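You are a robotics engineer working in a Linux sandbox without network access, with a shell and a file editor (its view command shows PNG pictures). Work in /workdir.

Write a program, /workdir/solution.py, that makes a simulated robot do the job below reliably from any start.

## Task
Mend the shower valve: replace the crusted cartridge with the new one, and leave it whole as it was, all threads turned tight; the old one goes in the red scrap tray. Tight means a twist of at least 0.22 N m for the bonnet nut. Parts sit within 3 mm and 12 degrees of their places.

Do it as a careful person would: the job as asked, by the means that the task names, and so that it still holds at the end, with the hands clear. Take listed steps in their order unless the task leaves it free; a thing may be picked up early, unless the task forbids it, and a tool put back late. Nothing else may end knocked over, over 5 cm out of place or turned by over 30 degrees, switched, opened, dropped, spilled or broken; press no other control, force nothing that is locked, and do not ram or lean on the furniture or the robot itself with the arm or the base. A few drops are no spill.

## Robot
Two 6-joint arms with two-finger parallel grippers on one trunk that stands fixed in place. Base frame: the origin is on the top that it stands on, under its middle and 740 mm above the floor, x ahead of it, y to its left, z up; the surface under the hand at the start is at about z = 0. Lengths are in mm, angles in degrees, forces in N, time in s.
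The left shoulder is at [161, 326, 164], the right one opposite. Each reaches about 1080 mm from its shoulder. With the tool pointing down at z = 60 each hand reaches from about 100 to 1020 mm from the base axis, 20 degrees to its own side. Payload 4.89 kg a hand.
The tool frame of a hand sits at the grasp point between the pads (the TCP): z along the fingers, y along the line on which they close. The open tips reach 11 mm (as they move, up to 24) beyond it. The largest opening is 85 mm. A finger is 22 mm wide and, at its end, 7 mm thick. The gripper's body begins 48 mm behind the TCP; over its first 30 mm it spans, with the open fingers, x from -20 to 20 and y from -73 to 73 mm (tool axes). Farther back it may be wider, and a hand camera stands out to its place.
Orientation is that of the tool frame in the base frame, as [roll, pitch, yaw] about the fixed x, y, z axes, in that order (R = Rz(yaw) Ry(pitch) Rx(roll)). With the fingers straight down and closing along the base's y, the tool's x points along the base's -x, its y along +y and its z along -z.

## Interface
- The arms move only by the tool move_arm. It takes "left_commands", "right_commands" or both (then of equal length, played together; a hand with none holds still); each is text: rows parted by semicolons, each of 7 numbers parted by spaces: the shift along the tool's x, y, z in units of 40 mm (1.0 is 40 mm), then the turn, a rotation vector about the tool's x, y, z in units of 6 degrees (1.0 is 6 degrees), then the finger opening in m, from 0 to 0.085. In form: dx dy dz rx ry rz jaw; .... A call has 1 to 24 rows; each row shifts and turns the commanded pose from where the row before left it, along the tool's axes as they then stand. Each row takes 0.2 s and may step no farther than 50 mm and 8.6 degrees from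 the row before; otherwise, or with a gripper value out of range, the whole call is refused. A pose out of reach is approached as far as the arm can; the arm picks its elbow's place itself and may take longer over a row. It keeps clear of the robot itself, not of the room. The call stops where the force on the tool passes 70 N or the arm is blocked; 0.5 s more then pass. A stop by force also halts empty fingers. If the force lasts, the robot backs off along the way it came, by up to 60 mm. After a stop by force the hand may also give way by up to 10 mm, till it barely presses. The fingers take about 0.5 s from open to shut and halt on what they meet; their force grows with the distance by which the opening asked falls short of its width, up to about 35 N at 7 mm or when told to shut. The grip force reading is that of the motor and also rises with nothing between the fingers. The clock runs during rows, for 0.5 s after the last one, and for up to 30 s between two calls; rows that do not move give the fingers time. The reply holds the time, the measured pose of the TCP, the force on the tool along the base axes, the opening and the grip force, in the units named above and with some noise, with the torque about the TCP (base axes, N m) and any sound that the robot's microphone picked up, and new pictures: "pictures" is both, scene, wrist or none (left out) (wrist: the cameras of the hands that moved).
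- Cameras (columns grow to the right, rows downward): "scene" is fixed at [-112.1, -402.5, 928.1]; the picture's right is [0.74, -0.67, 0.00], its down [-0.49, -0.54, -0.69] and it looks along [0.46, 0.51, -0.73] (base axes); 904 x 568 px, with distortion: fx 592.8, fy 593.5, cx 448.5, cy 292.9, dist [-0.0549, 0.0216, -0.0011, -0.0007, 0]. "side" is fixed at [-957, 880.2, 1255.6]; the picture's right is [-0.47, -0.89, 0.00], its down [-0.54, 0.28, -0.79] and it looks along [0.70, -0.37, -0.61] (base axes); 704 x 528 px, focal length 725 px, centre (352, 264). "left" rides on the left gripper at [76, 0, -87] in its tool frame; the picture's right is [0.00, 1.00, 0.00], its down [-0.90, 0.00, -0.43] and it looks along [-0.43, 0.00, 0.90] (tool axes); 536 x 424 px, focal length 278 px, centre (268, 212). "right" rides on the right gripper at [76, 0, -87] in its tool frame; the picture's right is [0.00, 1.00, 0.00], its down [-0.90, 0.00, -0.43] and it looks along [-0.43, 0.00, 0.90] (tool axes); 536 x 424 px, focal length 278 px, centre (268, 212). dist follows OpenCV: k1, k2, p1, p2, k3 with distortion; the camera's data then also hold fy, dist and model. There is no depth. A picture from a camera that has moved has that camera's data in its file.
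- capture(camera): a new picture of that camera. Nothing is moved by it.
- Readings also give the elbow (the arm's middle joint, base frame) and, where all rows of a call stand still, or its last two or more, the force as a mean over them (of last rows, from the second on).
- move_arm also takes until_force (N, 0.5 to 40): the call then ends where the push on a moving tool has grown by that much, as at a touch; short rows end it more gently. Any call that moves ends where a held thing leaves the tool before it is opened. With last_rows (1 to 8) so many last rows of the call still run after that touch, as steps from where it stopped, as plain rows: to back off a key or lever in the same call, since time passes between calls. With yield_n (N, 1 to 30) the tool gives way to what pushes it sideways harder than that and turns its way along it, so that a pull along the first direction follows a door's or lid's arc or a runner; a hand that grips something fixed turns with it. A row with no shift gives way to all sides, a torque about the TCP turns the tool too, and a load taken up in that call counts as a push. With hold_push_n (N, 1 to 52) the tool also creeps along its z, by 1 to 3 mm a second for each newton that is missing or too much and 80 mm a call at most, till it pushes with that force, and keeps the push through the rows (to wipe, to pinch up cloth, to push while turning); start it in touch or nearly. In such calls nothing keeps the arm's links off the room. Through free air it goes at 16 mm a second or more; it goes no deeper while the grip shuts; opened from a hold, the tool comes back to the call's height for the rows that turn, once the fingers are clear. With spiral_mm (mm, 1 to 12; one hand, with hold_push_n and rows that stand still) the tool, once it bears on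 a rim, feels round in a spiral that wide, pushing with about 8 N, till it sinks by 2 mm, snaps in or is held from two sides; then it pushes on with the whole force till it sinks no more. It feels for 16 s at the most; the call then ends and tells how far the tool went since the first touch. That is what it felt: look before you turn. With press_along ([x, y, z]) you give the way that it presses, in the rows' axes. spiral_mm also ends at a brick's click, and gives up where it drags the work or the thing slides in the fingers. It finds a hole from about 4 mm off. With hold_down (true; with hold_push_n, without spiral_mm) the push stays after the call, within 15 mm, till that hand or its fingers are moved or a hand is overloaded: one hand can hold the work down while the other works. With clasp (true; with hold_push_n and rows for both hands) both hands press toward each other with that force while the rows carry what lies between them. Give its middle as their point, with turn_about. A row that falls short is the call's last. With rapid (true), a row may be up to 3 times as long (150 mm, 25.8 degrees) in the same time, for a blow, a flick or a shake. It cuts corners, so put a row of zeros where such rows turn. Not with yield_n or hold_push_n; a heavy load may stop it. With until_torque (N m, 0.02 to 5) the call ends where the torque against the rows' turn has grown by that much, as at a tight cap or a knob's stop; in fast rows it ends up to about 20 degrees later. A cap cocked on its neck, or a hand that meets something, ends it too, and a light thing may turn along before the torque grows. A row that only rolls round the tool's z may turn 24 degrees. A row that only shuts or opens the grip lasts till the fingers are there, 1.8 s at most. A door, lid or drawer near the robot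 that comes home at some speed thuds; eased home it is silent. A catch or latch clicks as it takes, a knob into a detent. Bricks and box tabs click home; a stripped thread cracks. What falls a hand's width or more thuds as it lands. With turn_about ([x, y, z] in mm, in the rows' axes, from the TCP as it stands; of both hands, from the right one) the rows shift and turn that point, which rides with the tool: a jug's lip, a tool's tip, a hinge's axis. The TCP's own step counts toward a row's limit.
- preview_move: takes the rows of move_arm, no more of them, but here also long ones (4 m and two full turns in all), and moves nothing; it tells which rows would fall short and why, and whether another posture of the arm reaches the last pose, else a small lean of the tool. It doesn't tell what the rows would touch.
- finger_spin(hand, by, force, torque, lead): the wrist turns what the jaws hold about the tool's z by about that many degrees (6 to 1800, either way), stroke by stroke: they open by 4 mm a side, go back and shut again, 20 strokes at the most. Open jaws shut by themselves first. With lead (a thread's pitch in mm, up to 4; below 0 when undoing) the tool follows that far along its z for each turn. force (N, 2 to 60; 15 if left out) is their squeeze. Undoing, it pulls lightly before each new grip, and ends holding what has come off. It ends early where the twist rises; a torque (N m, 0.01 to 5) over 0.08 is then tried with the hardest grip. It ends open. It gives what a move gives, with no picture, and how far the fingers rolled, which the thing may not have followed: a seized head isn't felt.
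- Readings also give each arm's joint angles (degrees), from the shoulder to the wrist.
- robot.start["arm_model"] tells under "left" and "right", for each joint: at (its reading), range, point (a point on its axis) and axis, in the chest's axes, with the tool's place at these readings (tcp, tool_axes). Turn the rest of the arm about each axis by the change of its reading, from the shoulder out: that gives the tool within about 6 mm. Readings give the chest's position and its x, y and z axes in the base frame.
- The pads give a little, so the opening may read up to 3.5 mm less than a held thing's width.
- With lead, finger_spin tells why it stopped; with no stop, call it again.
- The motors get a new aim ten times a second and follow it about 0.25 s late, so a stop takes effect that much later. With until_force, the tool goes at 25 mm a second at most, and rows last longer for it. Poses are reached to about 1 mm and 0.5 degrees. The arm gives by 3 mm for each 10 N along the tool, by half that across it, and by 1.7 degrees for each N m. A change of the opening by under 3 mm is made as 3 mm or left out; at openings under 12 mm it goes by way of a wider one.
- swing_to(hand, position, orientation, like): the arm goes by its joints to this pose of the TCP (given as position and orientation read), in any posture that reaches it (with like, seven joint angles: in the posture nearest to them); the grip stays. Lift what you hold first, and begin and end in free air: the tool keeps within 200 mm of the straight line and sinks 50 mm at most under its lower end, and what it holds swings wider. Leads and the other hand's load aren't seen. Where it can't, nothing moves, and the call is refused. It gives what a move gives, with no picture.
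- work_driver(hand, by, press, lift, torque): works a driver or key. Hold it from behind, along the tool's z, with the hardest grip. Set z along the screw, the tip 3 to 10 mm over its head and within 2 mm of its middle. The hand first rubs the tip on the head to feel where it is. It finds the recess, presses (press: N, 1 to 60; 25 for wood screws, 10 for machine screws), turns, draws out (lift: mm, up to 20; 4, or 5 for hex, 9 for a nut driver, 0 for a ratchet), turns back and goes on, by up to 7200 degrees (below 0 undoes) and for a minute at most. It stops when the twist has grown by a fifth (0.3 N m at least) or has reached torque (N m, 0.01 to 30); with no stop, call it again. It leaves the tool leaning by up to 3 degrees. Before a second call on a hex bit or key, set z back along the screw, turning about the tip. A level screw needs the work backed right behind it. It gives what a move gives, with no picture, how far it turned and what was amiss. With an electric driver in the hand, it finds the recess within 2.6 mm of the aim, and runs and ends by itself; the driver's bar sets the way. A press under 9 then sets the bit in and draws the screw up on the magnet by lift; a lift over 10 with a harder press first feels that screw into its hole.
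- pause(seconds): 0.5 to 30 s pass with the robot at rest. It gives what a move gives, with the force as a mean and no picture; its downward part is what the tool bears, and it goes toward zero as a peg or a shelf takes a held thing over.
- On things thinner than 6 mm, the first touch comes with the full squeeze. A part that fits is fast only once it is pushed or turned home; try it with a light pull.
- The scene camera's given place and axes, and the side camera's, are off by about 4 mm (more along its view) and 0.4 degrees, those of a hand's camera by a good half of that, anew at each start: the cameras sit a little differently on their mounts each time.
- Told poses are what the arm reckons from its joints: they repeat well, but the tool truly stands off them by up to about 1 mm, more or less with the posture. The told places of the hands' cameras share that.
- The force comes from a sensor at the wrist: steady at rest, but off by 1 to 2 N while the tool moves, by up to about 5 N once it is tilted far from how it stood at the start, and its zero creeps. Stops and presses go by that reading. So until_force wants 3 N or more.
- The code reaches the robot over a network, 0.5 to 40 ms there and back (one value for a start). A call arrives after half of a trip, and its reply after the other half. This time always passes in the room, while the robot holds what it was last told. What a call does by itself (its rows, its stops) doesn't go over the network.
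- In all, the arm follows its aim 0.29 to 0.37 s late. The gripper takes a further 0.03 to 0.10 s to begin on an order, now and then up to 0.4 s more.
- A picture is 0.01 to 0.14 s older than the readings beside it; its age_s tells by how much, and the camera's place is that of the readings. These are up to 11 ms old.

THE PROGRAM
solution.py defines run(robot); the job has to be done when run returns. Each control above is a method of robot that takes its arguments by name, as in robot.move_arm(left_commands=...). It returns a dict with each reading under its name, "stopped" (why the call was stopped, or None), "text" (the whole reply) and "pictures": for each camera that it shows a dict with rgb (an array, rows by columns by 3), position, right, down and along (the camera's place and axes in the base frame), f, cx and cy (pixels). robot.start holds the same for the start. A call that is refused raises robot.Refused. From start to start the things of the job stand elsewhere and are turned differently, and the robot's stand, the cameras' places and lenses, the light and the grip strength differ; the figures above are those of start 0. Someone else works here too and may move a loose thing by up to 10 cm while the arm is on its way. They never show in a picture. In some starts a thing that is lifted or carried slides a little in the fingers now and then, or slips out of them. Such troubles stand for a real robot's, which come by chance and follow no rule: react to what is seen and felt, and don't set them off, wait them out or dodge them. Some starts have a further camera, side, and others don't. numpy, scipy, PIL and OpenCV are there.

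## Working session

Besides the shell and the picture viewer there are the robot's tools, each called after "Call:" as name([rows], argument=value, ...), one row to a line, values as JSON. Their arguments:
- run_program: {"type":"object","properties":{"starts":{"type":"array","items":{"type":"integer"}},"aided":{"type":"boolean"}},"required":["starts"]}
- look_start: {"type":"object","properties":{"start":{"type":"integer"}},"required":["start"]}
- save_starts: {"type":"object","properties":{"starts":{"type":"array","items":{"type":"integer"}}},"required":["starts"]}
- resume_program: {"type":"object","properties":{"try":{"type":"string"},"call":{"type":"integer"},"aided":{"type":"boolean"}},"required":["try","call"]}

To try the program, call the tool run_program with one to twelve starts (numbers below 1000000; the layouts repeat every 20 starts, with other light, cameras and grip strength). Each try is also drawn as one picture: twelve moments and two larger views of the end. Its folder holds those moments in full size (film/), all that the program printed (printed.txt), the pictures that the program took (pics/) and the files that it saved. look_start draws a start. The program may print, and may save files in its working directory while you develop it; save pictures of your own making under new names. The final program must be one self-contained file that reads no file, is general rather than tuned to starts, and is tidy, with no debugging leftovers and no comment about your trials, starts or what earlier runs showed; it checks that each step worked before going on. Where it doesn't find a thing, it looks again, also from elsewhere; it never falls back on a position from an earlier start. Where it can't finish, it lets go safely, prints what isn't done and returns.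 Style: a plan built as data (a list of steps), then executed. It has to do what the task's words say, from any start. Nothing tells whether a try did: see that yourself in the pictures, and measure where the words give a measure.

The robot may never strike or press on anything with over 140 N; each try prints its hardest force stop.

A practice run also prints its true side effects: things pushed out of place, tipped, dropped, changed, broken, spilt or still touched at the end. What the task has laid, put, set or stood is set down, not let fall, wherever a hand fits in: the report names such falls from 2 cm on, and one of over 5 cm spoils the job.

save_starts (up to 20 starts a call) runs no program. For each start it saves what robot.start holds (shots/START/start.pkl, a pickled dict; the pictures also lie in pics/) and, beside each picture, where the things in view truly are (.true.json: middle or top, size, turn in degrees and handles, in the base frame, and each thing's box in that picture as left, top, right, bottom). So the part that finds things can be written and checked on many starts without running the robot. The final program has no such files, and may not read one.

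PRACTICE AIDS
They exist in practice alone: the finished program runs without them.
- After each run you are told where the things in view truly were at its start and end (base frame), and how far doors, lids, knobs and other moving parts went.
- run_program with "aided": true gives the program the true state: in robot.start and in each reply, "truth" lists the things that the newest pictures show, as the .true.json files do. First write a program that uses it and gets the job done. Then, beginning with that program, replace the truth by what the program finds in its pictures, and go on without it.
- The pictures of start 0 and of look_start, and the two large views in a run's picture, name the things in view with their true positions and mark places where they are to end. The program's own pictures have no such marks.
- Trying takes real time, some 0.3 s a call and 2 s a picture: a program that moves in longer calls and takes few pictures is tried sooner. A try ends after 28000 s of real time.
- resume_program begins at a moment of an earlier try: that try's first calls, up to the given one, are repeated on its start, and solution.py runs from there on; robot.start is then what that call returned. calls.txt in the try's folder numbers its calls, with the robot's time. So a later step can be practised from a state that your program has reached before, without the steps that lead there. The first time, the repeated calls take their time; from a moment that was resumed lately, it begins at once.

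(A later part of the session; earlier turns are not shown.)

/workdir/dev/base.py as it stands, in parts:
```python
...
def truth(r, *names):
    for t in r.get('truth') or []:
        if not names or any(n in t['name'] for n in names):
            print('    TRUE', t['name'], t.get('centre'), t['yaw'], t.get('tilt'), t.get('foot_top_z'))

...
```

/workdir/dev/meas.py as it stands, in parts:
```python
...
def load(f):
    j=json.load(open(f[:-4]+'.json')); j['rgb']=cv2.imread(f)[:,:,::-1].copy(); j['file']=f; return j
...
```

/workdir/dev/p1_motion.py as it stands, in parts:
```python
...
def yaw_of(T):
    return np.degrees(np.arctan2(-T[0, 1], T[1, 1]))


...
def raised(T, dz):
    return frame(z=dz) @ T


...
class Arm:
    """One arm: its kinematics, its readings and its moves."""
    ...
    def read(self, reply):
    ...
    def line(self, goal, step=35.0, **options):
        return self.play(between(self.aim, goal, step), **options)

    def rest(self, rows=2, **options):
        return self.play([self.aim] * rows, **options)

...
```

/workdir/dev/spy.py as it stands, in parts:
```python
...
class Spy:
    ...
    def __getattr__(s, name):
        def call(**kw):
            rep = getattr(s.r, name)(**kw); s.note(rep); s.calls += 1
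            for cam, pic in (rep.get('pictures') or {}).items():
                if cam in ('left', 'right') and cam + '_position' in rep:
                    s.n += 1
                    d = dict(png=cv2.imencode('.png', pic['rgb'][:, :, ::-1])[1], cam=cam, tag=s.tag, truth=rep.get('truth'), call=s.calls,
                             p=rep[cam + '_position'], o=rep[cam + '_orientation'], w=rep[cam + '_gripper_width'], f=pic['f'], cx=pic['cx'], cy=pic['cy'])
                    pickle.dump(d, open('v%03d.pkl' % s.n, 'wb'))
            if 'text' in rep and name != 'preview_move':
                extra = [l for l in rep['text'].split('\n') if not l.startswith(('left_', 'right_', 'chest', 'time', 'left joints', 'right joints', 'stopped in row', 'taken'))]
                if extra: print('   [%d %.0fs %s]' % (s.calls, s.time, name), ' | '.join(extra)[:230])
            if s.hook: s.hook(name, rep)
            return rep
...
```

Call:
run_program(starts=[9,0], aided=true)

```text
start 9: the program ran to its end; ended at 418 s after 200 calls; force stops 0; side effects: none; picture: runs/011_start9/film.png
truly, at the start (base frame, mm): new cartridge middle [157.0, -318.0, 41.0], turned -45.0 degrees; lever handle middle [282.0, -110.0, 113.0], turned -90.0 degrees; trim sleeve middle [310.0, -110.0, 72.0], turned -90.0 degrees; red scrap tray top [201.0, 170.0, 4.0], turned -78.0 degrees; leaflet middle [554.0, -196.0, 133.0], turned -100.0 degrees
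truly, at the end (base frame, mm): lever handle middle [282.0, -111.0, 113.0], turned -90.0 degrees; trim sleeve middle [310.0, -110.0, 73.0], turned -90.0 degrees; crusted cartridge middle [199.0, 169.0, 45.0], turned -90.0 degrees; red scrap tray top [201.0, 170.0, 4.0], turned -78.0 degrees; leaflet middle [554.0, -196.0, 133.0], turned -100.0 degrees; scrap tray middle [201.0, 170.0, 15.0], turned -78.0 degrees
 0.   -90.2   36.  ] [118.0, -125.0, 16.0]
  stuck handle 21.901301530497207 [0.5 0.3 2.1]
  stuck handle 21.901301530497207 [0.6 0.4 0.5]
  stuck handle 21.90021656895819 [0.3 0.7 0.4]
  stuck handle 21.801301530497206 [0.2 0.  0.3]
put handle [ 145. -125.    0.] err 21.8 [-0.2  0.2 -1.2]
   now {'name': 'lever handle', 'centre': [116.0, -124.0, 16.0], 'size': [36.0, 92.0, 32.0], 'yaw': -90.0, 'tilt': 0, 'foot_top_z': [0.0, 32.0]}
pick sleeve [ 310. -110.   50.] turn 0 clear 76
   [60 71s move_arm] heard: pop
put sleeve [ 120. -225.    0.] err -0.2 [0.2 0.  1. ]
   now {'name': 'trim sleeve', 'centre': [119.0, -225.0, 22.0], 'size': [60.0, 60.0, 44.0], 'yaw': -150.0, 'tilt': 0, 'foot_top_z': [0.0, 44.0]}
pick nut [ 310. -110.   55.] turn 0 clear 72
   [77 164s finger_spin] fingers rolled: -1000.0 | strokes: 7
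   [78 196s finger_spin] fingers rolled: -360.0 | strokes: 3 | stopped: it has come off its thread and is still held
put nut [395. 100.   0.] err -0.9 [ 0.1 -0.2  0.1]
   now {'name': 'bonnet nut', 'centre': [396.0, 100.0, 16.0], 'size': [54.0, 54.0, 32.0], 'yaw': 30.0, 'tilt': 0, 'foot_top_z': [0.0, 32.0]}
pick old [ 310. -110.   36.] turn 0 clear 82
tray clear 69.0
put old [201. 170.   4.] err -0.3 [0.7 0.3 1.5]
   now {'name': 'crusted cartridge', 'centre': [199.0, 169.0, 45.0], 'size': [35.0, 39.0, 82.0], 'yaw': -90.0, 'tilt': 0, 'foot_top_z': [4.0, 86.0]}
pick new [ 158.41 -316.59    0.  ] turn -135 clear 16
put new [ 310. -110.   36.] err -0.2 [-0.1  0.5  0.9]
   now {'name': 'new cartridge', 'centre': [308.0, -110.0, 77.0], 'size': [35.0, 39.0, 82.0], 'yaw': -90.0, 'tilt': 0, 'foot_top_z': [36.0, 118.0]}
pick nut [396. 100.   0.] turn 0 clear 7
put nut [ 310. -110.   60.] err 0.3 [ 0.2 -0.1  0.2]
   [151 360s finger_spin] fingers rolled: 1047.0 | strokes: 8 | stopped: the twist at the wrist rose to the torque asked for
   now {'name': 'bonnet nut', 'centre': [310.0, -110.0, 71.0], 'size': [54.0, 54.0, 32.0], 'yaw': 12.0, 'tilt': 0, 'foot_top_z': [55.0, 87.0]}
pick sleeve [ 119. -225.    0.] turn 0 clear 4
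put sleeve [ 310. -110.   50.] err 1.4 [0.5 1.1 1.7]
   now {'name': 'trim sleeve', 'centre': [310.0, -110.0, 73.0], 'size': [60.0, 60.0, 44.0], 'yaw': -90.0, 'tilt': 0, 'foot_top_z': [51.0, 95.0]}
pick handle [ 144. -124.    0.] turn 0 clear 4
put handle [ 310. -110.   97.] err 1.0 [0.5 0.  0.7]
   now {'name': 'lever handle', 'centre': [282.0, -111.0, 113.0], 'size': [36.0, 92.0, 32.0], 'yaw': -90.0, 'tilt': 2, 'foot_top_z': [96.0, 131.0]}

start 0: the program ran to its end; ended at 484 s after 208 calls; force stops 1, the hardest at 70 N; side effects: none; picture: runs/011_start0/film.png
truly, at the start (base frame, mm): new cartridge middle [189.0, -6.0, 41.0], turned -137.0 degrees; lever handle middle [182.0, 190.0, 113.0], turned -90.0 degrees; trim sleeve middle [210.0, 190.0, 72.0], turned -90.0 degrees; red scrap tray top [240.0, 428.0, 4.0], turned -74.0 degrees; green coil middle [410.0, 730.0, 14.0], turned -173.0 degrees; leaflet middle [508.0, 85.0, 133.0], turned -76.0 degrees; scrap tray middle [240.0, 428.0, 15.0], turned -74.0 degrees
truly, at the end (base frame, mm): new cartridge middle [209.0, 190.0, 77.0], turned -90.0 degrees; lever handle middle [182.0, 190.0, 114.0], turned -90.0 degrees; trim sleeve middle [210.0, 190.0, 73.0], turned -93.0 degrees; crusted cartridge middle [284.0, 416.0, 45.0], turned -150.0 degrees; red scrap tray top [240.0, 428.0, 4.0], turned -74.0 degrees; scrap tray middle [240.0, 428.0, 15.0], turned -74.0 degrees; leaflet middle [508.0, 85.0, 133.0], turned -76.0 degrees
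4 440s move_arm] stops so far: 1, the hardest at 70 N
   [175 444s move_arm] stops so far: 1, the hardest at 70 N
  stuck sleeve 3.100970365502988 [ 0.3 -0.5  1.8]
   [176 445s move_arm] stops so far: 1, the hardest at 70 N
   [177 446s move_arm] stops so far: 1, the hardest at 70 N
  stuck sleeve 3.100970365502988 [-0.6 -1.1  2.7]
   [178 447s move_arm] stops so far: 1, the hardest at 70 N
   [179 448s move_arm] stops so far: 1, the hardest at 70 N
  stuck sleeve 3.2009703655029824 [-0.4 -1.4  1.3]
   [180 449s move_arm] stops so far: 1, the hardest at 70 N
   [181 450s move_arm] stops so far: 1, the hardest at 70 N
  stuck sleeve 3.2023835525547 [-0.3 -0.9  0.8]
   [182 451s move_arm] stops so far: 1, the hardest at 70 N
put sleeve [210. 190.  50.] err 3.2 [-0.7 -0.4  0.9]
   [183 452s move_arm] stops so far: 1, the hardest at 70 N
   [184 453s move_arm] stops so far: 1, the hardest at 70 N
   [185 454s move_arm] stops so far: 1, the hardest at 70 N
   now {'name': 'trim sleeve', 'centre': [210.0, 190.0, 73.0], 'size': [60.0, 60.0, 44.0], 'yaw': -93.0, 'tilt': 0, 'foot_top_z': [51.0, 95.0]}
   [187 457s move_arm] stops so far: 1, the hardest at 70 N
   [188 458s move_arm] stops so far: 1, the hardest at 70 N
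   [190 461s move_arm] stops so far: 1, the hardest at 70 N
   [191 462s move_arm] stops so far: 1, the hardest at 70 N
pick handle [295.   -25.25   0.  ] turn 0 clear 4
   [193 466s move_arm] stops so far: 1, the hardest at 70 N
   [194 467s move_arm] stops so far: 1, the hardest at 70 N
   [195 468s move_arm] stops so far: 1, the hardest at 70 N
   [196 468s move_arm] stops so far: 1, the hardest at 70 N
   [197 470s move_arm] stops so far: 1, the hardest at 70 N
   [198 471s move_arm] stops so far: 1, the hardest at 70 N
   [199 472s move_arm] stops so far: 1, the hardest at 70 N
   [200 473s move_arm] stops so far: 1, the hardest at 70 N
   [202 476s move_arm] stops so far: 1, the hardest at 70 N
   [203 477s move_arm] stops so far: 1, the hardest at 70 N
   [204 478s move_arm] stops so far: 1, the hardest at 70 N
   [205 480s move_arm] stops so far: 1, the hardest at 70 N
put handle [210. 190.  97.] err 0.9 [-0.5 -0.7  2.1]
   [206 482s move_arm] stops so far: 1, the hardest at 70 N
   [207 483s move_arm] stops so far: 1, the hardest at 70 N
   [208 484s move_arm] stops so far: 1, the hardest at 70 N
   now {'name': 'lever handle', 'centre': [182.0, 190.0, 114.0], 'size': [36.0, 92.0, 32.0], 'yaw': -90.0, 'tilt': 0, 'foot_top_z': [98.0, 130.0]}
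```

```bash
cd /workdir && sed -i "s/'stopped in row', 'taken'/'stopped in row', 'taken', 'stops so far'/" dev/spy.py && grep -v "stops so far: 1, the hardest at 70 N$" runs/011_start0/printed.txt | cut -c1-250; echo; head -20 runs/011_start9/printed.txt | cut -c1-250; ls runs/011_start0 | head -80
```

```text
pick handle [210. 190.  97.] turn 0 clear 5
put handle [295. -25.   0.] err -0.7 [-0.3 -0.3  1.5]
   now {'name': 'lever handle', 'centre': [281.0, -1.0, 16.0], 'size': [36.0, 92.0, 32.0], 'yaw': -150.0, 'tilt': 0, 'foot_top_z': [0.0, 32.0]}
pick sleeve [210. 190.  50.] turn 0 clear 63
   [53 71s move_arm] heard: pop
  SLIDE sleeve held sleeve call 53 t 71.1 dt 2.1 [210.3 190.  166.7] [  0.58  -0.    10.9    0.   -89.7   59.5 ] -> [  0.25  -0.    29.7    1.   -89.8   59.5 ] [210.0, 190.0, 137.0]
  SLIDE sleeve held sleeve call 59 t 79.1 dt 10.1 [420.7 399.7  51. ] [  0.25  -0.    29.7    1.   -89.8   59.5 ] -> [  0.65   0.3   27.     0.   -89.8   59.5 ] [420.0, 400.0, 24.0]
  stuck sleeve 18.099999999999987 [-0.7  0.1  0. ]
  stuck sleeve 16.499002926887997 [ 0.4 -0.7  0.2]
  stuck sleeve 16.499002926887997 [ 0.6 -0.6  0.1]
  stuck sleeve 16.49904755487374 [ 0.4 -0.4  0.2]
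put sleeve [420. 400.   0.] err 16.5 [ 0.4 -0.5 -0.6]
   now {'name': 'trim sleeve', 'centre': [420.0, 400.0, 22.0], 'size': [60.0, 60.0, 44.0], 'yaw': -90.0, 'tilt': 0, 'foot_top_z': [0.0, 44.0]}
pick nut [210. 190.  55.] turn 0 clear 63
   [77 164s finger_spin] fingers rolled: -840.0 | strokes: 6
   [78 248s finger_spin] fingers rolled: -617.0 | strokes: 8
   [79 268s finger_spin] fingers rolled: -280.0 | strokes: 3 | stopped: it has come off its thread and is still held
put nut [ 145. -125.    0.] err 0.3 [-0.4 -0.7  0.3]
   now {'name': 'bonnet nut', 'centre': [146.0, -125.0, 16.0], 'size': [54.0, 54.0, 32.0], 'yaw': 14.0, 'tilt': 0, 'foot_top_z': [0.0, 32.0]}
pick old [210. 190.  36.] turn 0 clear 63
tray clear 30.44901058211066
put old [285.34 414.99   4.  ] err 0.2 [-0.3 -0.3  1.7]
   now {'name': 'crusted cartridge', 'centre': [284.0, 416.0, 45.0], 'size': [35.0, 39.0, 82.0], 'yaw': -150.0, 'tilt': 0, 'foot_top_z': [4.0, 86.0]}
pick new [190.36  -7.46   0.  ] turn 0 clear 24
put new [210. 190.  36.] err -0.5 [-1.2 -0.3  1.9]
   now {'name': 'new cartridge', 'centre': [209.0, 190.0, 77.0], 'size': [35.0, 39.0, 82.0], 'yaw': -90.0, 'tilt': 0, 'foot_top_z': [36.0, 118.0]}
pick nut [ 146. -125.    0.] turn 0 clear 7
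put nut [210. 190.  60.] err 0.4 [-2.3  0.5  3.5]
   [152 412s finger_spin] stops so far: 1, the hardest at 70 N | stopped: the force on the tool passed its limit at 70 N (the readings are from after the stop); the commanded pose is now the measured one | fingers rolled: 720.0 | strokes: 5
   now {'name': 'bonnet nut', 'centre': [210.0, 190.0, 73.0], 'size': [54.0, 54.0, 32.0], 'yaw': 14.0, 'tilt': 0, 'foot_top_z': [57.0, 89.0]}
pick sleeve [504. 398.   0.] turn -15 clear 4
  SLIDE sleeve held sleeve call 172 t 438.1 dt 6.1 [208.7 191.4 165.6] [ -0.09   0.42  10.3    0.   -76.    58.8 ] -> [ -0.16   0.66  12.6    0.   -78.    58.4 ] [209.0, 192.0, 153.0]
  stuck sleeve 3.100970365502988 [ 0.3 -0.5  1.8]
  stuck sleeve 3.100970365502988 [-0.6 -1.1  2.7]
  stuck sleeve 3.2009703655029824 [-0.4 -1.4  1.3]
  stuck sleeve 3.2023835525547 [-0.3 -0.9  0.8]
put sleeve [210. 190.  50.] err 3.2 [-0.7 -0.4  0.9]
   now {'name': 'trim sleeve', 'centre': [210.0, 190.0, 73.0], 'size': [60.0, 60.0, 44.0], 'yaw': -93.0, 'tilt': 0, 'foot_top_z': [51.0, 95.0]}
pick handle [295.   -25.25   0.  ] turn 0 clear 4
put handle [210. 190.  97.] err 0.9 [-0.5 -0.7  2.1]
   now {'name': 'lever handle', 'centre': [182.0, 190.0, 114.0], 'size': [36.0, 92.0, 32.0], 'yaw': -90.0, 'tilt': 0, 'foot_top_z': [98.0, 130.0]}

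pick handle [ 310. -110.   97.] turn 0 clear 5
  SLIDE handle held handle call 36 t 47.1 dt 1.4 [ 310.2 -109.8  158.8] [ 28.1   -0.49   9.2    2.   -90.2   35.6 ] -> [ 28.14  -0.1   32.85   3.   -90.2   36.  ] [282.0, -110.0, 126.0]
  SLIDE handle held handle call 39 t 51.0 dt 5.3 [ 146.6 -124.4   49. ] [ 28.14  -0.1   32.85   3.   -90.2   36.  ] -> [ 27.66  -0.44  33.95   6.   -90.2   36.  ] [119.0, -125.0, 15.0]
  SLIDE handle held handle call 41 t 52.6 dt 6.9 [ 146.1 -124.9   47.2] [ 27.66  -0.44  33.95   6.   -90.2   36.  ] -> [ 28.26   0.16  31.05   0.   -90.2   36.  ] [118.0, -125.0, 16.0]
  stuck handle 21.901301530497207 [0.5 0.3 2.1]
  stuck handle 21.901301530497207 [0.6 0.4 0.5]
  stuck handle 21.90021656895819 [0.3 0.7 0.4]
  stuck handle 21.801301530497206 [0.2 0.  0.3]
put handle [ 145. -125.    0.] err 21.8 [-0.2  0.2 -1.2]
   now {'name': 'lever handle', 'centre': [116.0, -124.0, 16.0], 'size': [36.0, 92.0, 32.0], 'yaw': -90.0, 'tilt': 0, 'foot_top_z': [0.0, 32.0]}
pick sleeve [ 310. -110.   50.] turn 0 clear 76
   [60 71s move_arm] heard: pop
put sleeve [ 120. -225.    0.] err -0.2 [0.2 0.  1. ]
   now {'name': 'trim sleeve', 'centre': [119.0, -225.0, 22.0], 'size': [60.0, 60.0, 44.0], 'yaw': -150.0, 'tilt': 0, 'foot_top_z': [0.0, 44.0]}
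pick nut [ 310. -110.   55.] turn 0 clear 72
   [77 164s finger_spin] fingers rolled: -1000.0 | strokes: 7
   [78 196s finger_spin] fingers rolled: -360.0 | strokes: 3 | stopped: it has come off its thread and is still held
put nut [395. 100.   0.] err -0.9 [ 0.1 -0.2  0.1]
   now {'name': 'bonnet nut', 'centre': [396.0, 100.0, 16.0], 'size': [54.0, 54.0, 32.0], 'yaw': 30.0, 'tilt': 0, 'foot_top_z': [0.0, 32.0]}
pick old [ 310. -110.   36.] turn 0 clear 82
calls.txt
film
film.png
pics
printed.txt
solution.py
v001.pkl
v002.pkl
v003.pkl
v004.pkl
v005.pkl
v006.pkl
v007.pkl
v008.pkl
v009.pkl
v010.pkl
v011.pkl
v012.pkl
v013.pkl
v014.pkl
v015.pkl
v016.pkl
v017.pkl
v018.pkl
v019.pkl
v020.pkl
v021.pkl
v022.pkl
v023.pkl
v024.pkl
v025.pkl
v026.pkl
v027.pkl
v028.pkl
v029.pkl
v030.pkl
v031.pkl
v032.pkl
v033.pkl
v034.pkl
v035.pkl
v036.pkl
v037.pkl
v038.pkl
v039.pkl
v040.pkl
v041.pkl
v042.pkl
v043.pkl
v044.pkl
v045.pkl
v046.pkl
v047.pkl
v048.pkl
v049.pkl
v050.pkl
v051.pkl
v052.pkl
v053.pkl
v054.pkl
v055.pkl
v056.pkl
v057.pkl
v058.pkl
v059.pkl
v060.pkl
v061.pkl
v062.pkl
v063.pkl
v064.pkl
v065.pkl
```

View /workdir/runs/011_start0/film.png

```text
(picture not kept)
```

```bash
cd /workdir && sed -n 30,38p runs/011_start9/calls.txt | cut -c1-220; echo; sed -n 48,54p runs/011_start0/calls.txt | cut -c1-220; echo; sed -n 146,156p runs/011_start0/calls.txt | cut -c1-220; cat dev/base.py
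```

```text
30 41.4 s move_arm
31 42.2 s move_arm
32 43.2 s move_arm
33 43.9 s move_arm
34 44.9 s move_arm
35 45.7 s move_arm
36 47.1 s move_arm
37 47.9 s move_arm
38 48.3 s preview_move

48 64.2 s move_arm
49 65.5 s move_arm
50 66.4 s move_arm
51 68.1 s move_arm
52 69.0 s move_arm
53 71.1 s move_arm
54 71.9 s move_arm

146 353.6 s move_arm
147 353.6 s preview_move
148 357.5 s move_arm
149 358.3 s move_arm
150 359.2 s move_arm
151 363.2 s move_arm
152 411.9 s finger_spin
153 413.8 s move_arm
154 414.9 s move_arm
155 415.7 s move_arm
156 415.8 s preview_move
import json, pickle
import numpy as np
import cv2
from scipy.spatial.transform import Rotation as Rot

def down(yaw, tilt=0.0):
    return (Rot.from_euler('z', yaw, degrees=True) * Rot.from_euler('y', -tilt, degrees=True)
            * Rot.from_euler('xyz', [180, 0, 180], degrees=True))

def wrap(a): return (a + 180) % 360 - 180

class Hand:
    def __init__(s, robot, side):
        s.robot, s.side = robot, side
        s.sign = 1 if side == 'right' else -1
        s.take(robot.start); s.sync()
        s.jaw = 85 if robot.start[side + '_gripper_force'] < 10 else 0
        s.log = []
    def take(s, r):
        s.r = r
        s.p = np.array(r[s.side + '_position'], float)
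        s.R = Rot.from_euler('xyz', r[s.side + '_orientation'], degrees=True)
        s.f = np.array(r[s.side + '_ft_force'], float)
        s.tq = np.array(r[s.side + '_torque'], float)
        s.width = r[s.side + '_gripper_width']
        s.q = r[s.side + '_joint angles']
        y = s.R.apply([0, 1, 0]); yaw = np.degrees(np.arctan2(-y[0], y[1]))
        g = s.sign * (s.q[0] - s.q[6])
        s.yaw = g + wrap(yaw - g)
        return r
    def sync(s):
        s.cp, s.cR, s.cyaw = s.p.copy(), s.R, s.yaw
    def rows(s, rows, **kw):
        txt = ';'.join(' '.join('%.6f' % v for v in r) for r in rows)
        return s.take(s.robot.move_arm(**{s.side + '_commands': txt}, **kw))
    def plan(s, p, yaw, tilt, step):
        lean0 = (down(s.cyaw).inv() * s.cR).as_rotvec(); lean1 = (down(0).inv() * down(0, tilt)).as_rotvec()
        n = int(max(1, np.ceil(np.linalg.norm(p - s.cp) / step), np.ceil((abs(yaw - s.cyaw) + np.degrees(np.linalg.norm(lean1 - lean0))) / 8)))
        out, p0, R0 = [], s.cp, s.cR
        for i in range(1, n + 1):
            t = i / n
            p1 = s.cp + t * (p - s.cp); R1 = down(s.cyaw + t * (yaw - s.cyaw)) * Rot.from_rotvec(lean0 + t * (lean1 - lean0))
            out.append([*(R0.inv().apply(p1 - p0) / 40), *(np.degrees((R0.inv() * R1).as_rotvec()) / 6), s.jaw / 1000])
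            p0, R0 = p1, R1
        return out
    def go(s, p, yaw=None, tilt=0, jaw=None, step=40, **kw):
        if jaw is not None: s.jaw = jaw
        p = np.array(p, float); yaw = s.cyaw if yaw is None else yaw
        rows = s.plan(p, yaw, tilt, step)
        for i in range(0, len(rows), 24):
            r = s.rows(rows[i:i + 24], **kw)
            if r['stopped']: break
        if r['stopped'] or 'short' in r['text'] or 'hold_push_n' in kw or 'yield_n' in kw:
            if 'short' in r['text']: print('SHORT', brief(r))
            s.sync()
        else:
            s.cp, s.cR, s.cyaw = p, down(yaw, tilt), yaw
        return r
    def grip(s, jaw, **kw):
        s.jaw = jaw
        return s.rows([[0, 0, 0, 0, 0, 0, jaw / 1000]], **kw)
    def show(s, tag=''):
        r = s.r
        print(tag, 't=%.1f' % r['time'], s.p, 'err', (s.p - s.cp).round(1), np.degrees((s.R * s.cR.inv()).as_rotvec()).round(1), 'yaw %.1f' % s.yaw, 'F', s.f, 'T', s.tq, 'w', s.width, (r['stopped'] or '')[:30])
    def look(s):
        return s.robot.capture(camera=s.side)

def truth(r, *names):
    for t in r.get('truth') or []:
        if not names or any(n in t['name'] for n in names):
            print('    TRUE', t['name'], t.get('centre'), t['yaw'], t.get('tilt'), t.get('foot_top_z'))

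def brief(r):
    return ' | '.join(l for l in r['text'].split('\n') if not l.startswith(('left_', 'right_', 'chest', 'time', 'left joints', 'right joints')))

def settle(R, p, yaw, n=3, **kw):
    p = np.array(p, float)
    R.go(p, yaw, **kw)
    for k in range(n):
        R.sync()
        if np.linalg.norm(R.p - p) < 0.3 and (R.R * down(yaw).inv()).magnitude() < 0.003: break
        R.go(p, yaw)
        print('      settle', k, (R.p - p).round(1), np.degrees((R.R * down(yaw).inv()).as_rotvec()).round(2))
def play(R, p, yaw, turn=False):
    p = np.array(p, float)
    for d in ([1,0,0],[-1,0,0],[0,1,0],[0,-1,0]):
        for k in (3,):
            R.go(p + k * np.array(d), yaw); print('   play', d, k, (R.p - p).round(1), R.f)
        R.go(p, yaw)
    if turn:
        for k in (3, 6, 0, -3, -6, 0):
            R.go(p, yaw + k); print('   turn', k, round(R.yaw - yaw, 1), R.f, R.tq)
```

```bash
cd /workdir && cat > dev/x_head.py <<'EOF'

def show(L, tag=''):
    print(tag, L.pose[:3,3], 'yaw %.1f' % yaw_of(L.pose), 'F', L.force, 'T', L.torque, 'w', L.width, L.reply['left_gripper_force'])
def tr(robot, n): 
    t = robot.truth[n]; print('      true', t['centre'], t['yaw'], t['tilt'], t['foot_top_z'])
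EOF
cat > dev/x1.py <<'EOF'
def run(robot):
    robot = Spy(robot); L = Arm(robot, 'left'); L.jaw = 0
    show(L); tr(robot, 'lever handle')
    for k in range(14):
        L.line(raised(L.aim, 3)); show(L); tr(robot, 'lever handle')
EOF
cat dev/p1_motion.py dev/spy.py dev/x_head.py dev/x1.py > solution.py
```

```text
(no output)
```

Call:
resume_program(try="011_start9", call=35, aided=true)

```text
start 9: the program ran to its end; ended at 57 s after 14 calls; force stops 0; side effects: shower handle is still touched; picture: runs/012_start9/film.png
truly, at the start (base frame, mm): new cartridge middle [157.0, -318.0, 41.0], turned -45.0 degrees; lever handle middle [282.0, -110.0, 113.0], turned -90.0 degrees; trim sleeve middle [310.0, -110.0, 72.0], turned -90.0 degrees; red scrap tray top [201.0, 170.0, 4.0], turned -78.0 degrees; leaflet middle [554.0, -196.0, 133.0], turned -100.0 degrees
truly, at the end (base frame, mm): new cartridge middle [157.0, -318.0, 41.0], turned -45.0 degrees; lever handle middle [282.0, -110.0, 146.0], turned -90.0 degrees; trim sleeve middle [310.0, -110.0, 72.0], turned -90.0 degrees; crusted cartridge middle [308.0, -110.0, 77.0], turned -90.0 degrees; red scrap tray top [201.0, 170.0, 4.0], turned -78.0 degrees; leaflet middle [554.0, -196.0, 133.0], turned -100.0 degrees; scrap tray middle [201.0, 170.0, 15.0], turned -78.0 degrees
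 [ 309.8 -109.4  122.2] yaw 0.2 F [-0.1  0.7  1.2] T [-0.08 -0.04 -0.01] w 35.6 39.7
      true [282.0, -110.0, 113.0] -90.0 2 [96.0, 131.0]
 [ 310.  -109.3  123.7] yaw 0.2 F [-0.4  0.5 -0.9] T [-0.12 -0.1   0.  ] w 35.6 39.8
      true [282.0, -110.0, 115.0] -90.0 2 [98.0, 132.0]
 [ 309.9 -109.3  127.5] yaw 0.2 F [ 0.4 -0.2 -1. ] T [ 0.01  0.03 -0.02] w 35.6 39.4
      true [282.0, -110.0, 119.0] -90.0 2 [101.0, 136.0]
 [ 310.  -109.5  130.9] yaw 0.2 F [0.2 0.3 0.1] T [-0.04  0.02 -0.03] w 36.3 0.1
      true [282.0, -110.0, 113.0] -90.0 3 [94.0, 132.0]
 [ 310.  -109.3  133.4] yaw 0.2 F [ 0.2  0.8 -1.2] T [-0.1   0.01 -0.04] w 35.6 39.4
      true [282.0, -110.0, 115.0] -90.0 3 [97.0, 134.0]
 [ 309.9 -109.3  136.1] yaw 0.2 F [ 0.1  0.4 -1.2] T [-0.04 -0.02 -0.04] w 35.6 40.1
      true [282.0, -110.0, 118.0] -90.0 3 [99.0, 137.0]
 [ 309.8 -109.3  139.9] yaw 0.2 F [ 0.1  0.5 -1.4] T [-0.08 -0.02 -0.02] w 35.6 39.6
      true [282.0, -110.0, 122.0] -90.0 3 [103.0, 141.0]
 [ 310.  -109.2  142.5] yaw 0.2 F [ 0.2  0.3 -1.1] T [-0.04  0.01 -0.02] w 35.6 39.7
      true [282.0, -110.0, 125.0] -90.0 3 [106.0, 143.0]
 [ 310.  -109.3  145.5] yaw 0.2 F [ 0.   0.2 -1. ] T [-0.02 -0.02 -0.04] w 35.6 39.4
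      true [282.0, -110.0, 128.0] -90.0 3 [109.0, 146.0]
 [ 310.  -109.2  148.3] yaw 0.2 F [ 0.   0.3 -1.3] T [-0.04 -0.02 -0.01] w 35.6 39.3
      true [282.0, -110.0, 130.0] -90.0 3 [112.0, 149.0]
 [ 310.  -109.3  151. ] yaw 0.2 F [ 0.3  0.5 -1.5] T [-0.07  0.   -0.03] w 35.6 39.8
      true [282.0, -110.0, 133.0] -90.0 3 [114.0, 152.0]
 [ 310.  -109.3  155. ] yaw 0.2 F [ 0.   0.2 -1.2] T [-0.02 -0.01 -0.01] w 35.6 39.4
      true [282.0, -110.0, 137.0] -90.0 3 [118.0, 156.0]
 [ 310.1 -109.4  157.7] yaw 0.2 F [ 0.3  0.7 -1.7] T [-0.12  0.   -0.02] w 35.6 40.0
      true [282.0, -110.0, 140.0] -90.0 3 [121.0, 158.0]
 [ 310.1 -109.4  160.2] yaw 0.2 F [-0.1  1.  -1.8] T [-0.14 -0.04  0.  ] w 35.6 39.5
      true [282.0, -110.0, 142.0] -90.0 3 [124.0, 161.0]
 [ 310.  -109.5  164.1] yaw 0.2 F [ 0.1  0.3 -1. ] T [-0.04 -0.01 -0.03] w 35.6 40.2
      true [282.0, -110.0, 146.0] -90.0 3 [127.0, 165.0]
```

```bash
cd /workdir && cat > dev/x1.py <<'EOF'
def run(robot):
    robot = Spy(robot); L = Arm(robot, 'left'); L.jaw = 0
    show(L); tr(robot, 'bonnet nut'); print(L.reply['left_joint angles'])
    L.read(robot.finger_spin(hand='left', by=1800, force=30, lead=1.5, torque=0.4)); L.aim = L.pose.copy()
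    print(L.reply['text']); show(L); tr(robot, 'bonnet nut')
    L.jaw = L.width; L.rest(1, pictures='both')
EOF
cat dev/p1_motion.py dev/spy.py dev/x_head.py dev/x1.py > solution.py
```

```text
(no output)
```

Call:
resume_program(try="011_start0", call=151, aided=true)

```text
start 0: the program crashed; ended at 363 s after 0 calls; force stops 0; side effects: shower nut is still touched; picture: runs/013_start0/film.png
truly, at the start (base frame, mm): new cartridge middle [189.0, -6.0, 41.0], turned -137.0 degrees; lever handle middle [182.0, 190.0, 113.0], turned -90.0 degrees; trim sleeve middle [210.0, 190.0, 72.0], turned -90.0 degrees; red scrap tray top [240.0, 428.0, 4.0], turned -74.0 degrees; green coil middle [410.0, 730.0, 14.0], turned -173.0 degrees; leaflet middle [508.0, 85.0, 133.0], turned -76.0 degrees; scrap tray middle [240.0, 428.0, 15.0], turned -74.0 degrees
truly, at the end (base frame, mm): new cartridge middle [209.0, 190.0, 77.0], turned -90.0 degrees; lever handle middle [281.0, -1.0, 16.0], turned -150.0 degrees; bonnet nut middle [210.0, 190.0, 76.0], turned 15.0 degrees; trim sleeve middle [420.0, 400.0, 22.0], turned -90.0 degrees; crusted cartridge middle [284.0, 416.0, 45.0], turned -150.0 degrees; red scrap tray top [240.0, 428.0, 4.0], turned -74.0 degrees; scrap tray middle [240.0, 428.0, 15.0], turned -74.0 degrees; leaflet middle [508.0, 85.0, 133.0], turned -76.0 degrees
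 [210.  190.   85.1] yaw -0.3 F [-2.3  0.5  3.5] T [ 0.05 -0.19 -0.03] w 52.1 34.6
Traceback (most recent call last):
  File "solution.py", line 337, in run
    show(L); tr(robot, 'bonnet nut'); print(L.reply['left_joint angles'])
             ~~^^^^^^^^^^^^^^^^^^^^^
  File "solution.py", line 334, in tr
    t = robot.truth[n]; print('      true', t['centre'], t['yaw'], t['tilt'], t['foot_top_z'])
        ~~~~~~~~~~~^^^
KeyError: 'bonnet nut'
```

```bash
cd /workdir && sed -i "s/t = robot.truth\[n\]; print(.*/t = robot.truth.get(n); print('      true', t and (t['centre'], t['yaw'], t['tilt'], t['foot_top_z']))/" dev/x_head.py && cat dev/p1_motion.py dev/spy.py dev/x_head.py dev/x1.py > solution.py
```

```text
(no output)
```

Call:
resume_program(try="011_start0", call=151, aided=true)

```text
start 0: the program ran to its end; ended at 431 s after 2 calls; force stops 0; side effects: none; picture: runs/014_start0/film.png
truly, at the start (base frame, mm): new cartridge middle [189.0, -6.0, 41.0], turned -137.0 degrees; lever handle middle [182.0, 190.0, 113.0], turned -90.0 degrees; trim sleeve middle [210.0, 190.0, 72.0], turned -90.0 degrees; red scrap tray top [240.0, 428.0, 4.0], turned -74.0 degrees; green coil middle [410.0, 730.0, 14.0], turned -173.0 degrees; leaflet middle [508.0, 85.0, 133.0], turned -76.0 degrees; scrap tray middle [240.0, 428.0, 15.0], turned -74.0 degrees
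truly, at the end (base frame, mm): new cartridge middle [209.0, 190.0, 77.0], turned -90.0 degrees; lever handle middle [281.0, -1.0, 16.0], turned -150.0 degrees; bonnet nut middle [210.0, 190.0, 71.0], turned 15.0 degrees; trim sleeve middle [420.0, 400.0, 22.0], turned -90.0 degrees; crusted cartridge middle [284.0, 416.0, 45.0], turned -150.0 degrees; red scrap tray top [240.0, 428.0, 4.0], turned -74.0 degrees; scrap tray middle [240.0, 428.0, 15.0], turned -74.0 degrees; leaflet middle [508.0, 85.0, 133.0], turned -76.0 degrees
 [210.  190.   85.1] yaw -0.3 F [-2.3  0.5  3.5] T [ 0.05 -0.19 -0.03] w 52.1 34.6
      true ([210.0, 190.0, 76.0], 15.0, 0, [60.0, 92.0])
[27.8, -25.8, 0.0, 149.8, 124.0, 90.1, 27.5]
   [1 430s finger_spin] fingers rolled: 1080.0 | strokes: 7
time: 430.5
left_position: [210.1, 190.1, 80.5]
left_orientation: [179.9, 0.2, -0.4]
left_ft_force: [-1.0, -0.4, 0.3]
left_mean force: [-0.8, -0.41, -0.05]
left_torque: [0.06, -0.15, -0.02]
left_gripper_width: 65.5
left_gripper_force: 0.0
left_joint angles: [27.5, -25.1, 0.0, 150.3, 125.1, 89.9, -152.9]
left_elbow: [-103.0, 496.9, 548.8]
right_position: [99.0, -191.1, 679.8]
right_orientation: [179.9, 0.1, -135.2]
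right_ft_force: [-0.4, -0.3, -0.6]
right_mean force: [-0.18, -0.45, -0.29]
right_torque: [0.05, -0.08, 0.01]
right_gripper_width: 85.0
right_gripper_force: 0.0
right_joint angles: [45.0, -13.4, 0.0, 41.9, 28.7, 89.9, 0.2]
right_elbow: [-13.9, -485.0, 578.2]
chest position: [-0.0, 0.1, 163.8]
chest axes: [[1.0, 0.0, 0.0], [0.0, 1.0, 0.0], [0.0, 0.0, 1.0]]
fingers rolled: 1080.0
strokes: 7
 [210.1 190.1  80.5] yaw 179.6 F [-1.  -0.4  0.3] T [ 0.06 -0.15 -0.02] w 65.5 0.0
      true ([210.0, 190.0, 71.0], 15.0, 0, [55.0, 87.0])
```

```bash
cd /workdir && cat > dev/x1.py <<'EOF'
def run(robot):
    robot = Spy(robot); L = Arm(robot, 'left'); L.jaw = L.width
    print(robot.start['text'])
    show(L); tr(robot, 'bonnet nut'); print(L.reply['left_joint angles'])
    L.rest(1, pictures='both')
EOF
cat dev/p1_motion.py dev/spy.py dev/x_head.py dev/x1.py > solution.py
```

```text
(no output)
```

Call:
resume_program(try="011_start0", call=152, aided=true)

```text
start 0: the program ran to its end; ended at 414 s after 1 calls; force stops 1, the hardest at 70 N; side effects: none; picture: runs/015_start0/film.png
truly, at the start (base frame, mm): new cartridge middle [189.0, -6.0, 41.0], turned -137.0 degrees; lever handle middle [182.0, 190.0, 113.0], turned -90.0 degrees; trim sleeve middle [210.0, 190.0, 72.0], turned -90.0 degrees; red scrap tray top [240.0, 428.0, 4.0], turned -74.0 degrees; green coil middle [410.0, 730.0, 14.0], turned -173.0 degrees; leaflet middle [508.0, 85.0, 133.0], turned -76.0 degrees; scrap tray middle [240.0, 428.0, 15.0], turned -74.0 degrees
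truly, at the end (base frame, mm): new cartridge middle [209.0, 190.0, 77.0], turned -90.0 degrees; lever handle middle [281.0, -1.0, 16.0], turned -150.0 degrees; bonnet nut middle [210.0, 190.0, 73.0], turned 14.0 degrees; trim sleeve middle [420.0, 400.0, 22.0], turned -90.0 degrees; crusted cartridge middle [284.0, 416.0, 45.0], turned -150.0 degrees; red scrap tray top [240.0, 428.0, 4.0], turned -74.0 degrees; scrap tray middle [240.0, 428.0, 15.0], turned -74.0 degrees; leaflet middle [508.0, 85.0, 133.0], turned -76.0 degrees
time: 411.9
left_position: [210.8, 190.1, 80.5]
left_orientation: [-179.8, -0.2, 179.4]
left_ft_force: [1.5, -3.2, 0.2]
left_torque: [0.8, -0.13, -0.05]
left_gripper_width: 52.1
left_gripper_force: 34.5
left_joint angles: [27.3, -25.1, 0.0, 150.3, 125.1, 89.7, 26.7]
left_elbow: [-104.1, 496.9, 548.9]
right_position: [99.0, -191.1, 679.8]
right_orientation: [179.9, 0.1, -135.2]
right_ft_force: [-0.2, -0.2, -0.3]
right_torque: [0.03, -0.06, -0.01]
right_gripper_width: 85.0
right_gripper_force: 0.1
right_joint angles: [45.0, -13.4, 0.0, 41.9, 28.7, 89.9, 0.2]
right_elbow: [-13.9, -485.0, 578.2]
chest position: [-0.0, 0.1, 163.8]
chest axes: [[1.0, 0.0, 0.0], [0.0, 1.0, 0.0], [0.0, 0.0, 1.0]]
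stops so far: 1, the hardest at 70 N
stopped: the force on the tool passed its limit at 70 N (the readings are from after the stop); the commanded pose is now the measured one
fingers rolled: 720.0
strokes: 5
 [210.8 190.1  80.5] yaw -0.6 F [ 1.5 -3.2  0.2] T [ 0.8  -0.13 -0.05] w 52.1 34.5
      true ([210.0, 190.0, 73.0], 14.0, 0, [57.0, 89.0])
[27.3, -25.1, 0.0, 150.3, 125.1, 89.7, 26.7]
```

```bash
cd /workdir && python3 - <<'EOF'
import pickle,glob
for f in sorted(glob.glob('runs/011_start9/v*.pkl')):
    d=pickle.load(open(f,'rb')); print(f[-8:-4],d['call'],d['tag'],d['p'],d['w'], end=' || ')
EOF
sed -n 168,182p runs/011_start9/calls.txt
```

```text
v001 7 survey [350.1, 399.8, 379.9] 85.1 || v002 10 survey [350.4, 150.3, 380.0] 85.1 || v003 13 survey [349.6, -80.4, 380.0] 85.1 || v004 16 survey [330.0, 99.9, 380.0] 85.1 || v005 19 calib [309.6, -109.3, 174.3] 85.1 || v006 22 calib [309.9, -109.3, 174.4] 85.1 || v007 25 calib [309.8, -109.1, 174.8] 85.1 || v008 28 calib [309.7, -109.1, 174.5] 85.1 || v009 31 over handle [309.8, -109.1, 167.8] 58.4 || v010 33 at handle [310.1, -109.4, 122.0] 58.4 || v011 35 held handle [310.1, -109.4, 122.2] 35.6 || v012 37 held handle [310.2, -109.8, 158.7] 36.0 || v013 40 held handle [146.5, -124.5, 49.0] 36.0 || v014 52 after handle [144.6, -124.2, 117.3] 57.8 || v015 55 over sleeve [307.9, -109.2, 155.3] 82.8 || v016 57 at sleeve [309.5, -109.9, 82.0] 82.8 || v017 59 held sleeve [309.7, -109.6, 82.4] 59.7 || v018 61 held sleeve [310.0, -110.0, 165.3] 59.7 || v019 64 held sleeve [119.5, -224.7, 51.0] 59.7 || v020 69 after sleeve [119.5, -225.0, 101.8] 82.5 || v021 72 over nut [310.3, -110.6, 156.0] 76.6 || v022 74 at nut [309.7, -110.5, 80.1] 76.6 || v023 76 held nut [309.8, -109.8, 80.1] 54.1 || v024 79 held nut [309.9, -109.6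, 92.8] 54.1 || v025 81 held nut [309.6, -108.9, 160.8] 54.1 || v026 85 held nut [395.0, 99.9, 45.9] 54.1 || v027 90 after nut [395.1, 99.9, 96.7] 76.6 || v028 93 over old [309.7, -108.5, 157.0] 57.1 || v029 95 at old [309.8, -110.0, 94.5] 57.1 || v030 97 held old [309.9, -110.2, 94.7] 34.6 || v031 99 held old [309.5, -109.9, 141.3] 34.6 || v032 102 held old [200.8, 170.6, 107.5] 34.6 || v033 107 after old [200.8, 169.7, 132.4] 57.8 || v034 110 look new [157.2, -316.0, 128.3] 57.8 || v035 113 look new [197.8, -316.7, 128.4] 57.8 || v036 116 over new [158.1, -316.7, 119.9] 57.8 || v037 118 at new [158.4, -317.2, 58.8] 57.8 || v038 120 held new [158.8, -316.7, 59.3] 34.6 || v039 122 held new [158.3, -317.0, 77.6] 34.6 || v040 125 held new [310.4, -110.1, 141.1] 34.6 || v041 130 after new [309.7, -110.2, 164.6] 57.8 || v042 133 look nut [396.1, 99.7, 76.3] 57.8 || v043 136 look nut [424.2, 127.8, 76.3] 57.8 || v044 139 over nut [396.1, 100.4, 70.4] 76.6 || v045 141 at nut [395.4, 100.3, 25.0] 76.6 || v046 143 held nut [395.4, 100.4, 25.2] 54.1 || v047 145 held nut [395.3, 100.2, 42.7] 54.1 || v048 148 held nut [309.4, -109.6, 158.0] 54.1 || v049 154 after nut [310.1, -109.4, 150.3] 76.6 || v050 157 look sleeve [118.8, -225.8, 88.8] 76.6 || v051 160 look sleeve [147.1, -196.7, 89.1] 76.6 || v052 163 over sleeve [118.7, -225.3, 82.2] 82.5 || v053 165 at sleeve [119.0, -225.2, 31.6] 82.5 || v054 167 held sleeve [119.0, -225.1, 31.8] 59.7 || v055 169 held sleeve [118.9, -225.3, 49.2] 59.7 || v056 172 held sleeve [310.3, -110.6, 164.0] 59.7 || v057 177 after sleeve [309.6, -109.7, 152.6] 82.5 || v058 180 look handle [144.0, -124.1, 76.6] 82.5 || v059 183 look handle [172.6, -96.1, 76.5] 82.5 || v060 186 over handle [144.2, -124.0, 70.2] 58.4 || v061 188 at handle [143.1, -123.3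, 24.6] 58.4 || v062 190 held handle [143.2, -123.6, 23.9] 35.6 || v063 192 held handle [143.3, -123.6, 41.7] 35.6 || v064 195 held handle [309.3, -109.0, 156.1] 35.6 || v065 200 after handle [308.4, -109.7, 191.2] 57.8 || 168 380.4 s move_arm
169 381.2 s move_arm
170 381.2 s preview_move
171 384.6 s move_arm
172 385.4 s move_arm
173 386.2 s move_arm
174 390.5 s move_arm
175 391.5 s move_arm
176 392.4 s move_arm
177 393.2 s move_arm
178 393.3 s preview_move
179 395.2 s move_arm
180 396.0 s move_arm
181 396.1 s preview_move
182 399.2 s move_arm
```

```bash
cd /workdir && cat > dev/x1.py <<'EOF'
def run(robot):
    robot = Spy(robot); L = Arm(robot, 'left'); L.jaw = 0
    show(L); tr(robot, 'trim sleeve')
    for k in range(12):
        L.line(raised(L.aim, -1)); show(L); tr(robot, 'trim sleeve')
        if L.force[2] > 35: break
    for k in range(26):
        L.line(raised(L.aim, 1)); show(L); tr(robot, 'trim sleeve')
EOF
cat dev/p1_motion.py dev/spy.py dev/x_head.py dev/x1.py > solution.py
```

```text
(no output)
```

Call:
resume_program(try="011_start9", call=174, aided=true)

```text
start 9: the program ran to its end; ended at 411 s after 38 calls; force stops 0; side effects: none; picture: runs/016_start9/film.png
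truly, at the start (base frame, mm): new cartridge middle [157.0, -318.0, 41.0], turned -45.0 degrees; lever handle middle [282.0, -110.0, 113.0], turned -90.0 degrees; trim sleeve middle [310.0, -110.0, 72.0], turned -90.0 degrees; red scrap tray top [201.0, 170.0, 4.0], turned -78.0 degrees; leaflet middle [554.0, -196.0, 133.0], turned -100.0 degrees
truly, at the end (base frame, mm): new cartridge middle [308.0, -110.0, 77.0], turned -89.0 degrees; lever handle middle [116.0, -124.0, 16.0], turned -90.0 degrees; bonnet nut middle [310.0, -110.0, 72.0], turned 8.0 degrees; trim sleeve middle [119.0, -225.0, 22.0], turned -150.0 degrees; crusted cartridge middle [200.0, 169.0, 45.0], turned -84.0 degrees; red scrap tray top [201.0, 170.0, 4.0], turned -78.0 degrees; leaflet middle [554.0, -196.0, 133.0], turned -100.0 degrees; scrap tray middle [201.0, 170.0, 15.0], turned -78.0 degrees
, -225.0, 22.0], -150.0, 0, [0.0, 44.0])
 [ 309.7 -110.4  141.9] yaw -62.6 F [-0.2  0.9  5.3] T [ 0.    0.08 -0.02] w 0.0 30.0
      true ([119.0, -225.0, 22.0], -150.0, 0, [0.0, 44.0])
 [ 309.2 -110.2  141.9] yaw -62.6 F [1.3 0.2 2.7] T [-0.03  0.06 -0.02] w 0.0 30.0
      true ([119.0, -225.0, 22.0], -150.0, 0, [0.0, 44.0])
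 [ 309.4 -110.1  141.9] yaw -62.6 F [0.6 0.4 0.4] T [-0.05  0.1   0.  ] w 0.0 32.4
      true ([119.0, -225.0, 22.0], -150.0, 0, [0.0, 44.0])
 [ 309.6 -110.2  142.9] yaw -62.6 F [ 0.8  0.1 -0.3] T [-0.02  0.09 -0.02] w 0.0 32.2
      true ([119.0, -225.0, 22.0], -150.0, 0, [0.0, 44.0])
 [ 309.6 -110.1  144. ] yaw -62.6 F [ 0.6 -0.2 -0.2] T [ 0.04  0.06 -0.03] w 0.0 32.0
      true ([119.0, -225.0, 22.0], -150.0, 0, [0.0, 44.0])
 [ 309.8 -110.1  145. ] yaw -62.6 F [ 0.7  0.  -0.6] T [ 0.    0.08 -0.03] w 0.0 32.2
      true ([119.0, -225.0, 22.0], -150.0, 0, [0.0, 44.0])
 [ 309.6 -110.3  145.9] yaw -62.6 F [ 0.6  0.3 -0.2] T [-0.05  0.06 -0.03] w 0.0 32.6
      true ([119.0, -225.0, 22.0], -150.0, 0, [0.0, 44.0])
 [ 309.7 -109.9  146.8] yaw -62.6 F [ 0.8  0.2 -0.5] T [-0.05  0.09 -0.02] w 0.0 32.0
      true ([119.0, -225.0, 22.0], -150.0, 0, [0.0, 44.0])
 [ 309.6 -110.   147.9] yaw -62.6 F [ 0.6  0.5 -0.4] T [-0.07  0.07 -0.03] w 0.0 32.0
      true ([119.0, -225.0, 22.0], -150.0, 0, [0.0, 44.0])
 [ 309.7 -110.   148.8] yaw -62.6 F [ 0.7  0.2 -0.7] T [-0.02  0.08 -0.04] w 0.0 32.3
      true ([119.0, -225.0, 22.0], -150.0, 0, [0.0, 44.0])
 [ 309.8 -110.   149.8] yaw -62.6 F [ 0.2  0.1 -0.6] T [-0.02  0.02 -0.04] w 0.0 32.4
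      true ([119.0, -225.0, 22.0], -150.0, 0, [0.0, 44.0])
 [ 309.6 -110.2  150.7] yaw -62.6 F [ 0.1  0.6 -0.5] T [-0.07 -0.02 -0.05] w 0.0 31.8
      true ([119.0, -225.0, 22.0], -150.0, 0, [0.0, 44.0])
 [ 309.7 -109.8  152. ] yaw -62.6 F [ 0.   0.7 -0.3] T [-0.11 -0.03 -0.04] w 0.0 32.3
      true ([119.0, -225.0, 22.0], -150.0, 0, [0.0, 44.0])
 [ 309.6 -110.1  152.7] yaw -62.6 F [-0.1  0.3 -0.6] T [-0.05 -0.04 -0.04] w 0.0 32.0
      true ([119.0, -225.0, 22.0], -150.0, 0, [0.0, 44.0])
 [ 309.6 -110.   154. ] yaw -62.6 F [ 0.1  0.7 -0.6] T [-0.1  -0.02 -0.02] w 0.0 32.0
      true ([119.0, -225.0, 22.0], -150.0, 0, [0.0, 44.0])
 [ 309.7 -109.9  154.7] yaw -62.6 F [ 0.3  0.4 -0.5] T [-0.07  0.03 -0.03] w 0.0 32.1
      true ([119.0, -225.0, 22.0], -150.0, 0, [0.0, 44.0])
 [ 309.4 -110.1  155.8] yaw -62.6 F [ 0.5  0.4 -0.6] T [-0.07  0.06 -0.04] w 0.0 32.3
      true ([119.0, -225.0, 22.0], -150.0, 0, [0.0, 44.0])
```

```bash
cd /workdir && cat > dev/x1.py <<'EOF'
def run(robot):
    robot = Spy(robot); L = Arm(robot, 'left'); L.jaw = 0
    def sh():
        t = robot.truth.get('trim sleeve'); print(L.pose[:3,3], L.force, L.width, t and t['foot_top_z'])
    sh()
    for k in range(12):
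        L.line(raised(L.aim, 1.2), pictures='wrist'); sh()
    for k in range(22):
        L.line(raised(L.aim, -1.2), pictures='wrist'); sh()
        if L.force[2] > 35: break
    for k in range(18):
        L.line(raised(L.aim, 1.2), pictures='wrist'); sh()
EOF
cat dev/p1_motion.py dev/spy.py dev/x_head.py dev/x1.py > solution.py
```

```text
(no output)
```

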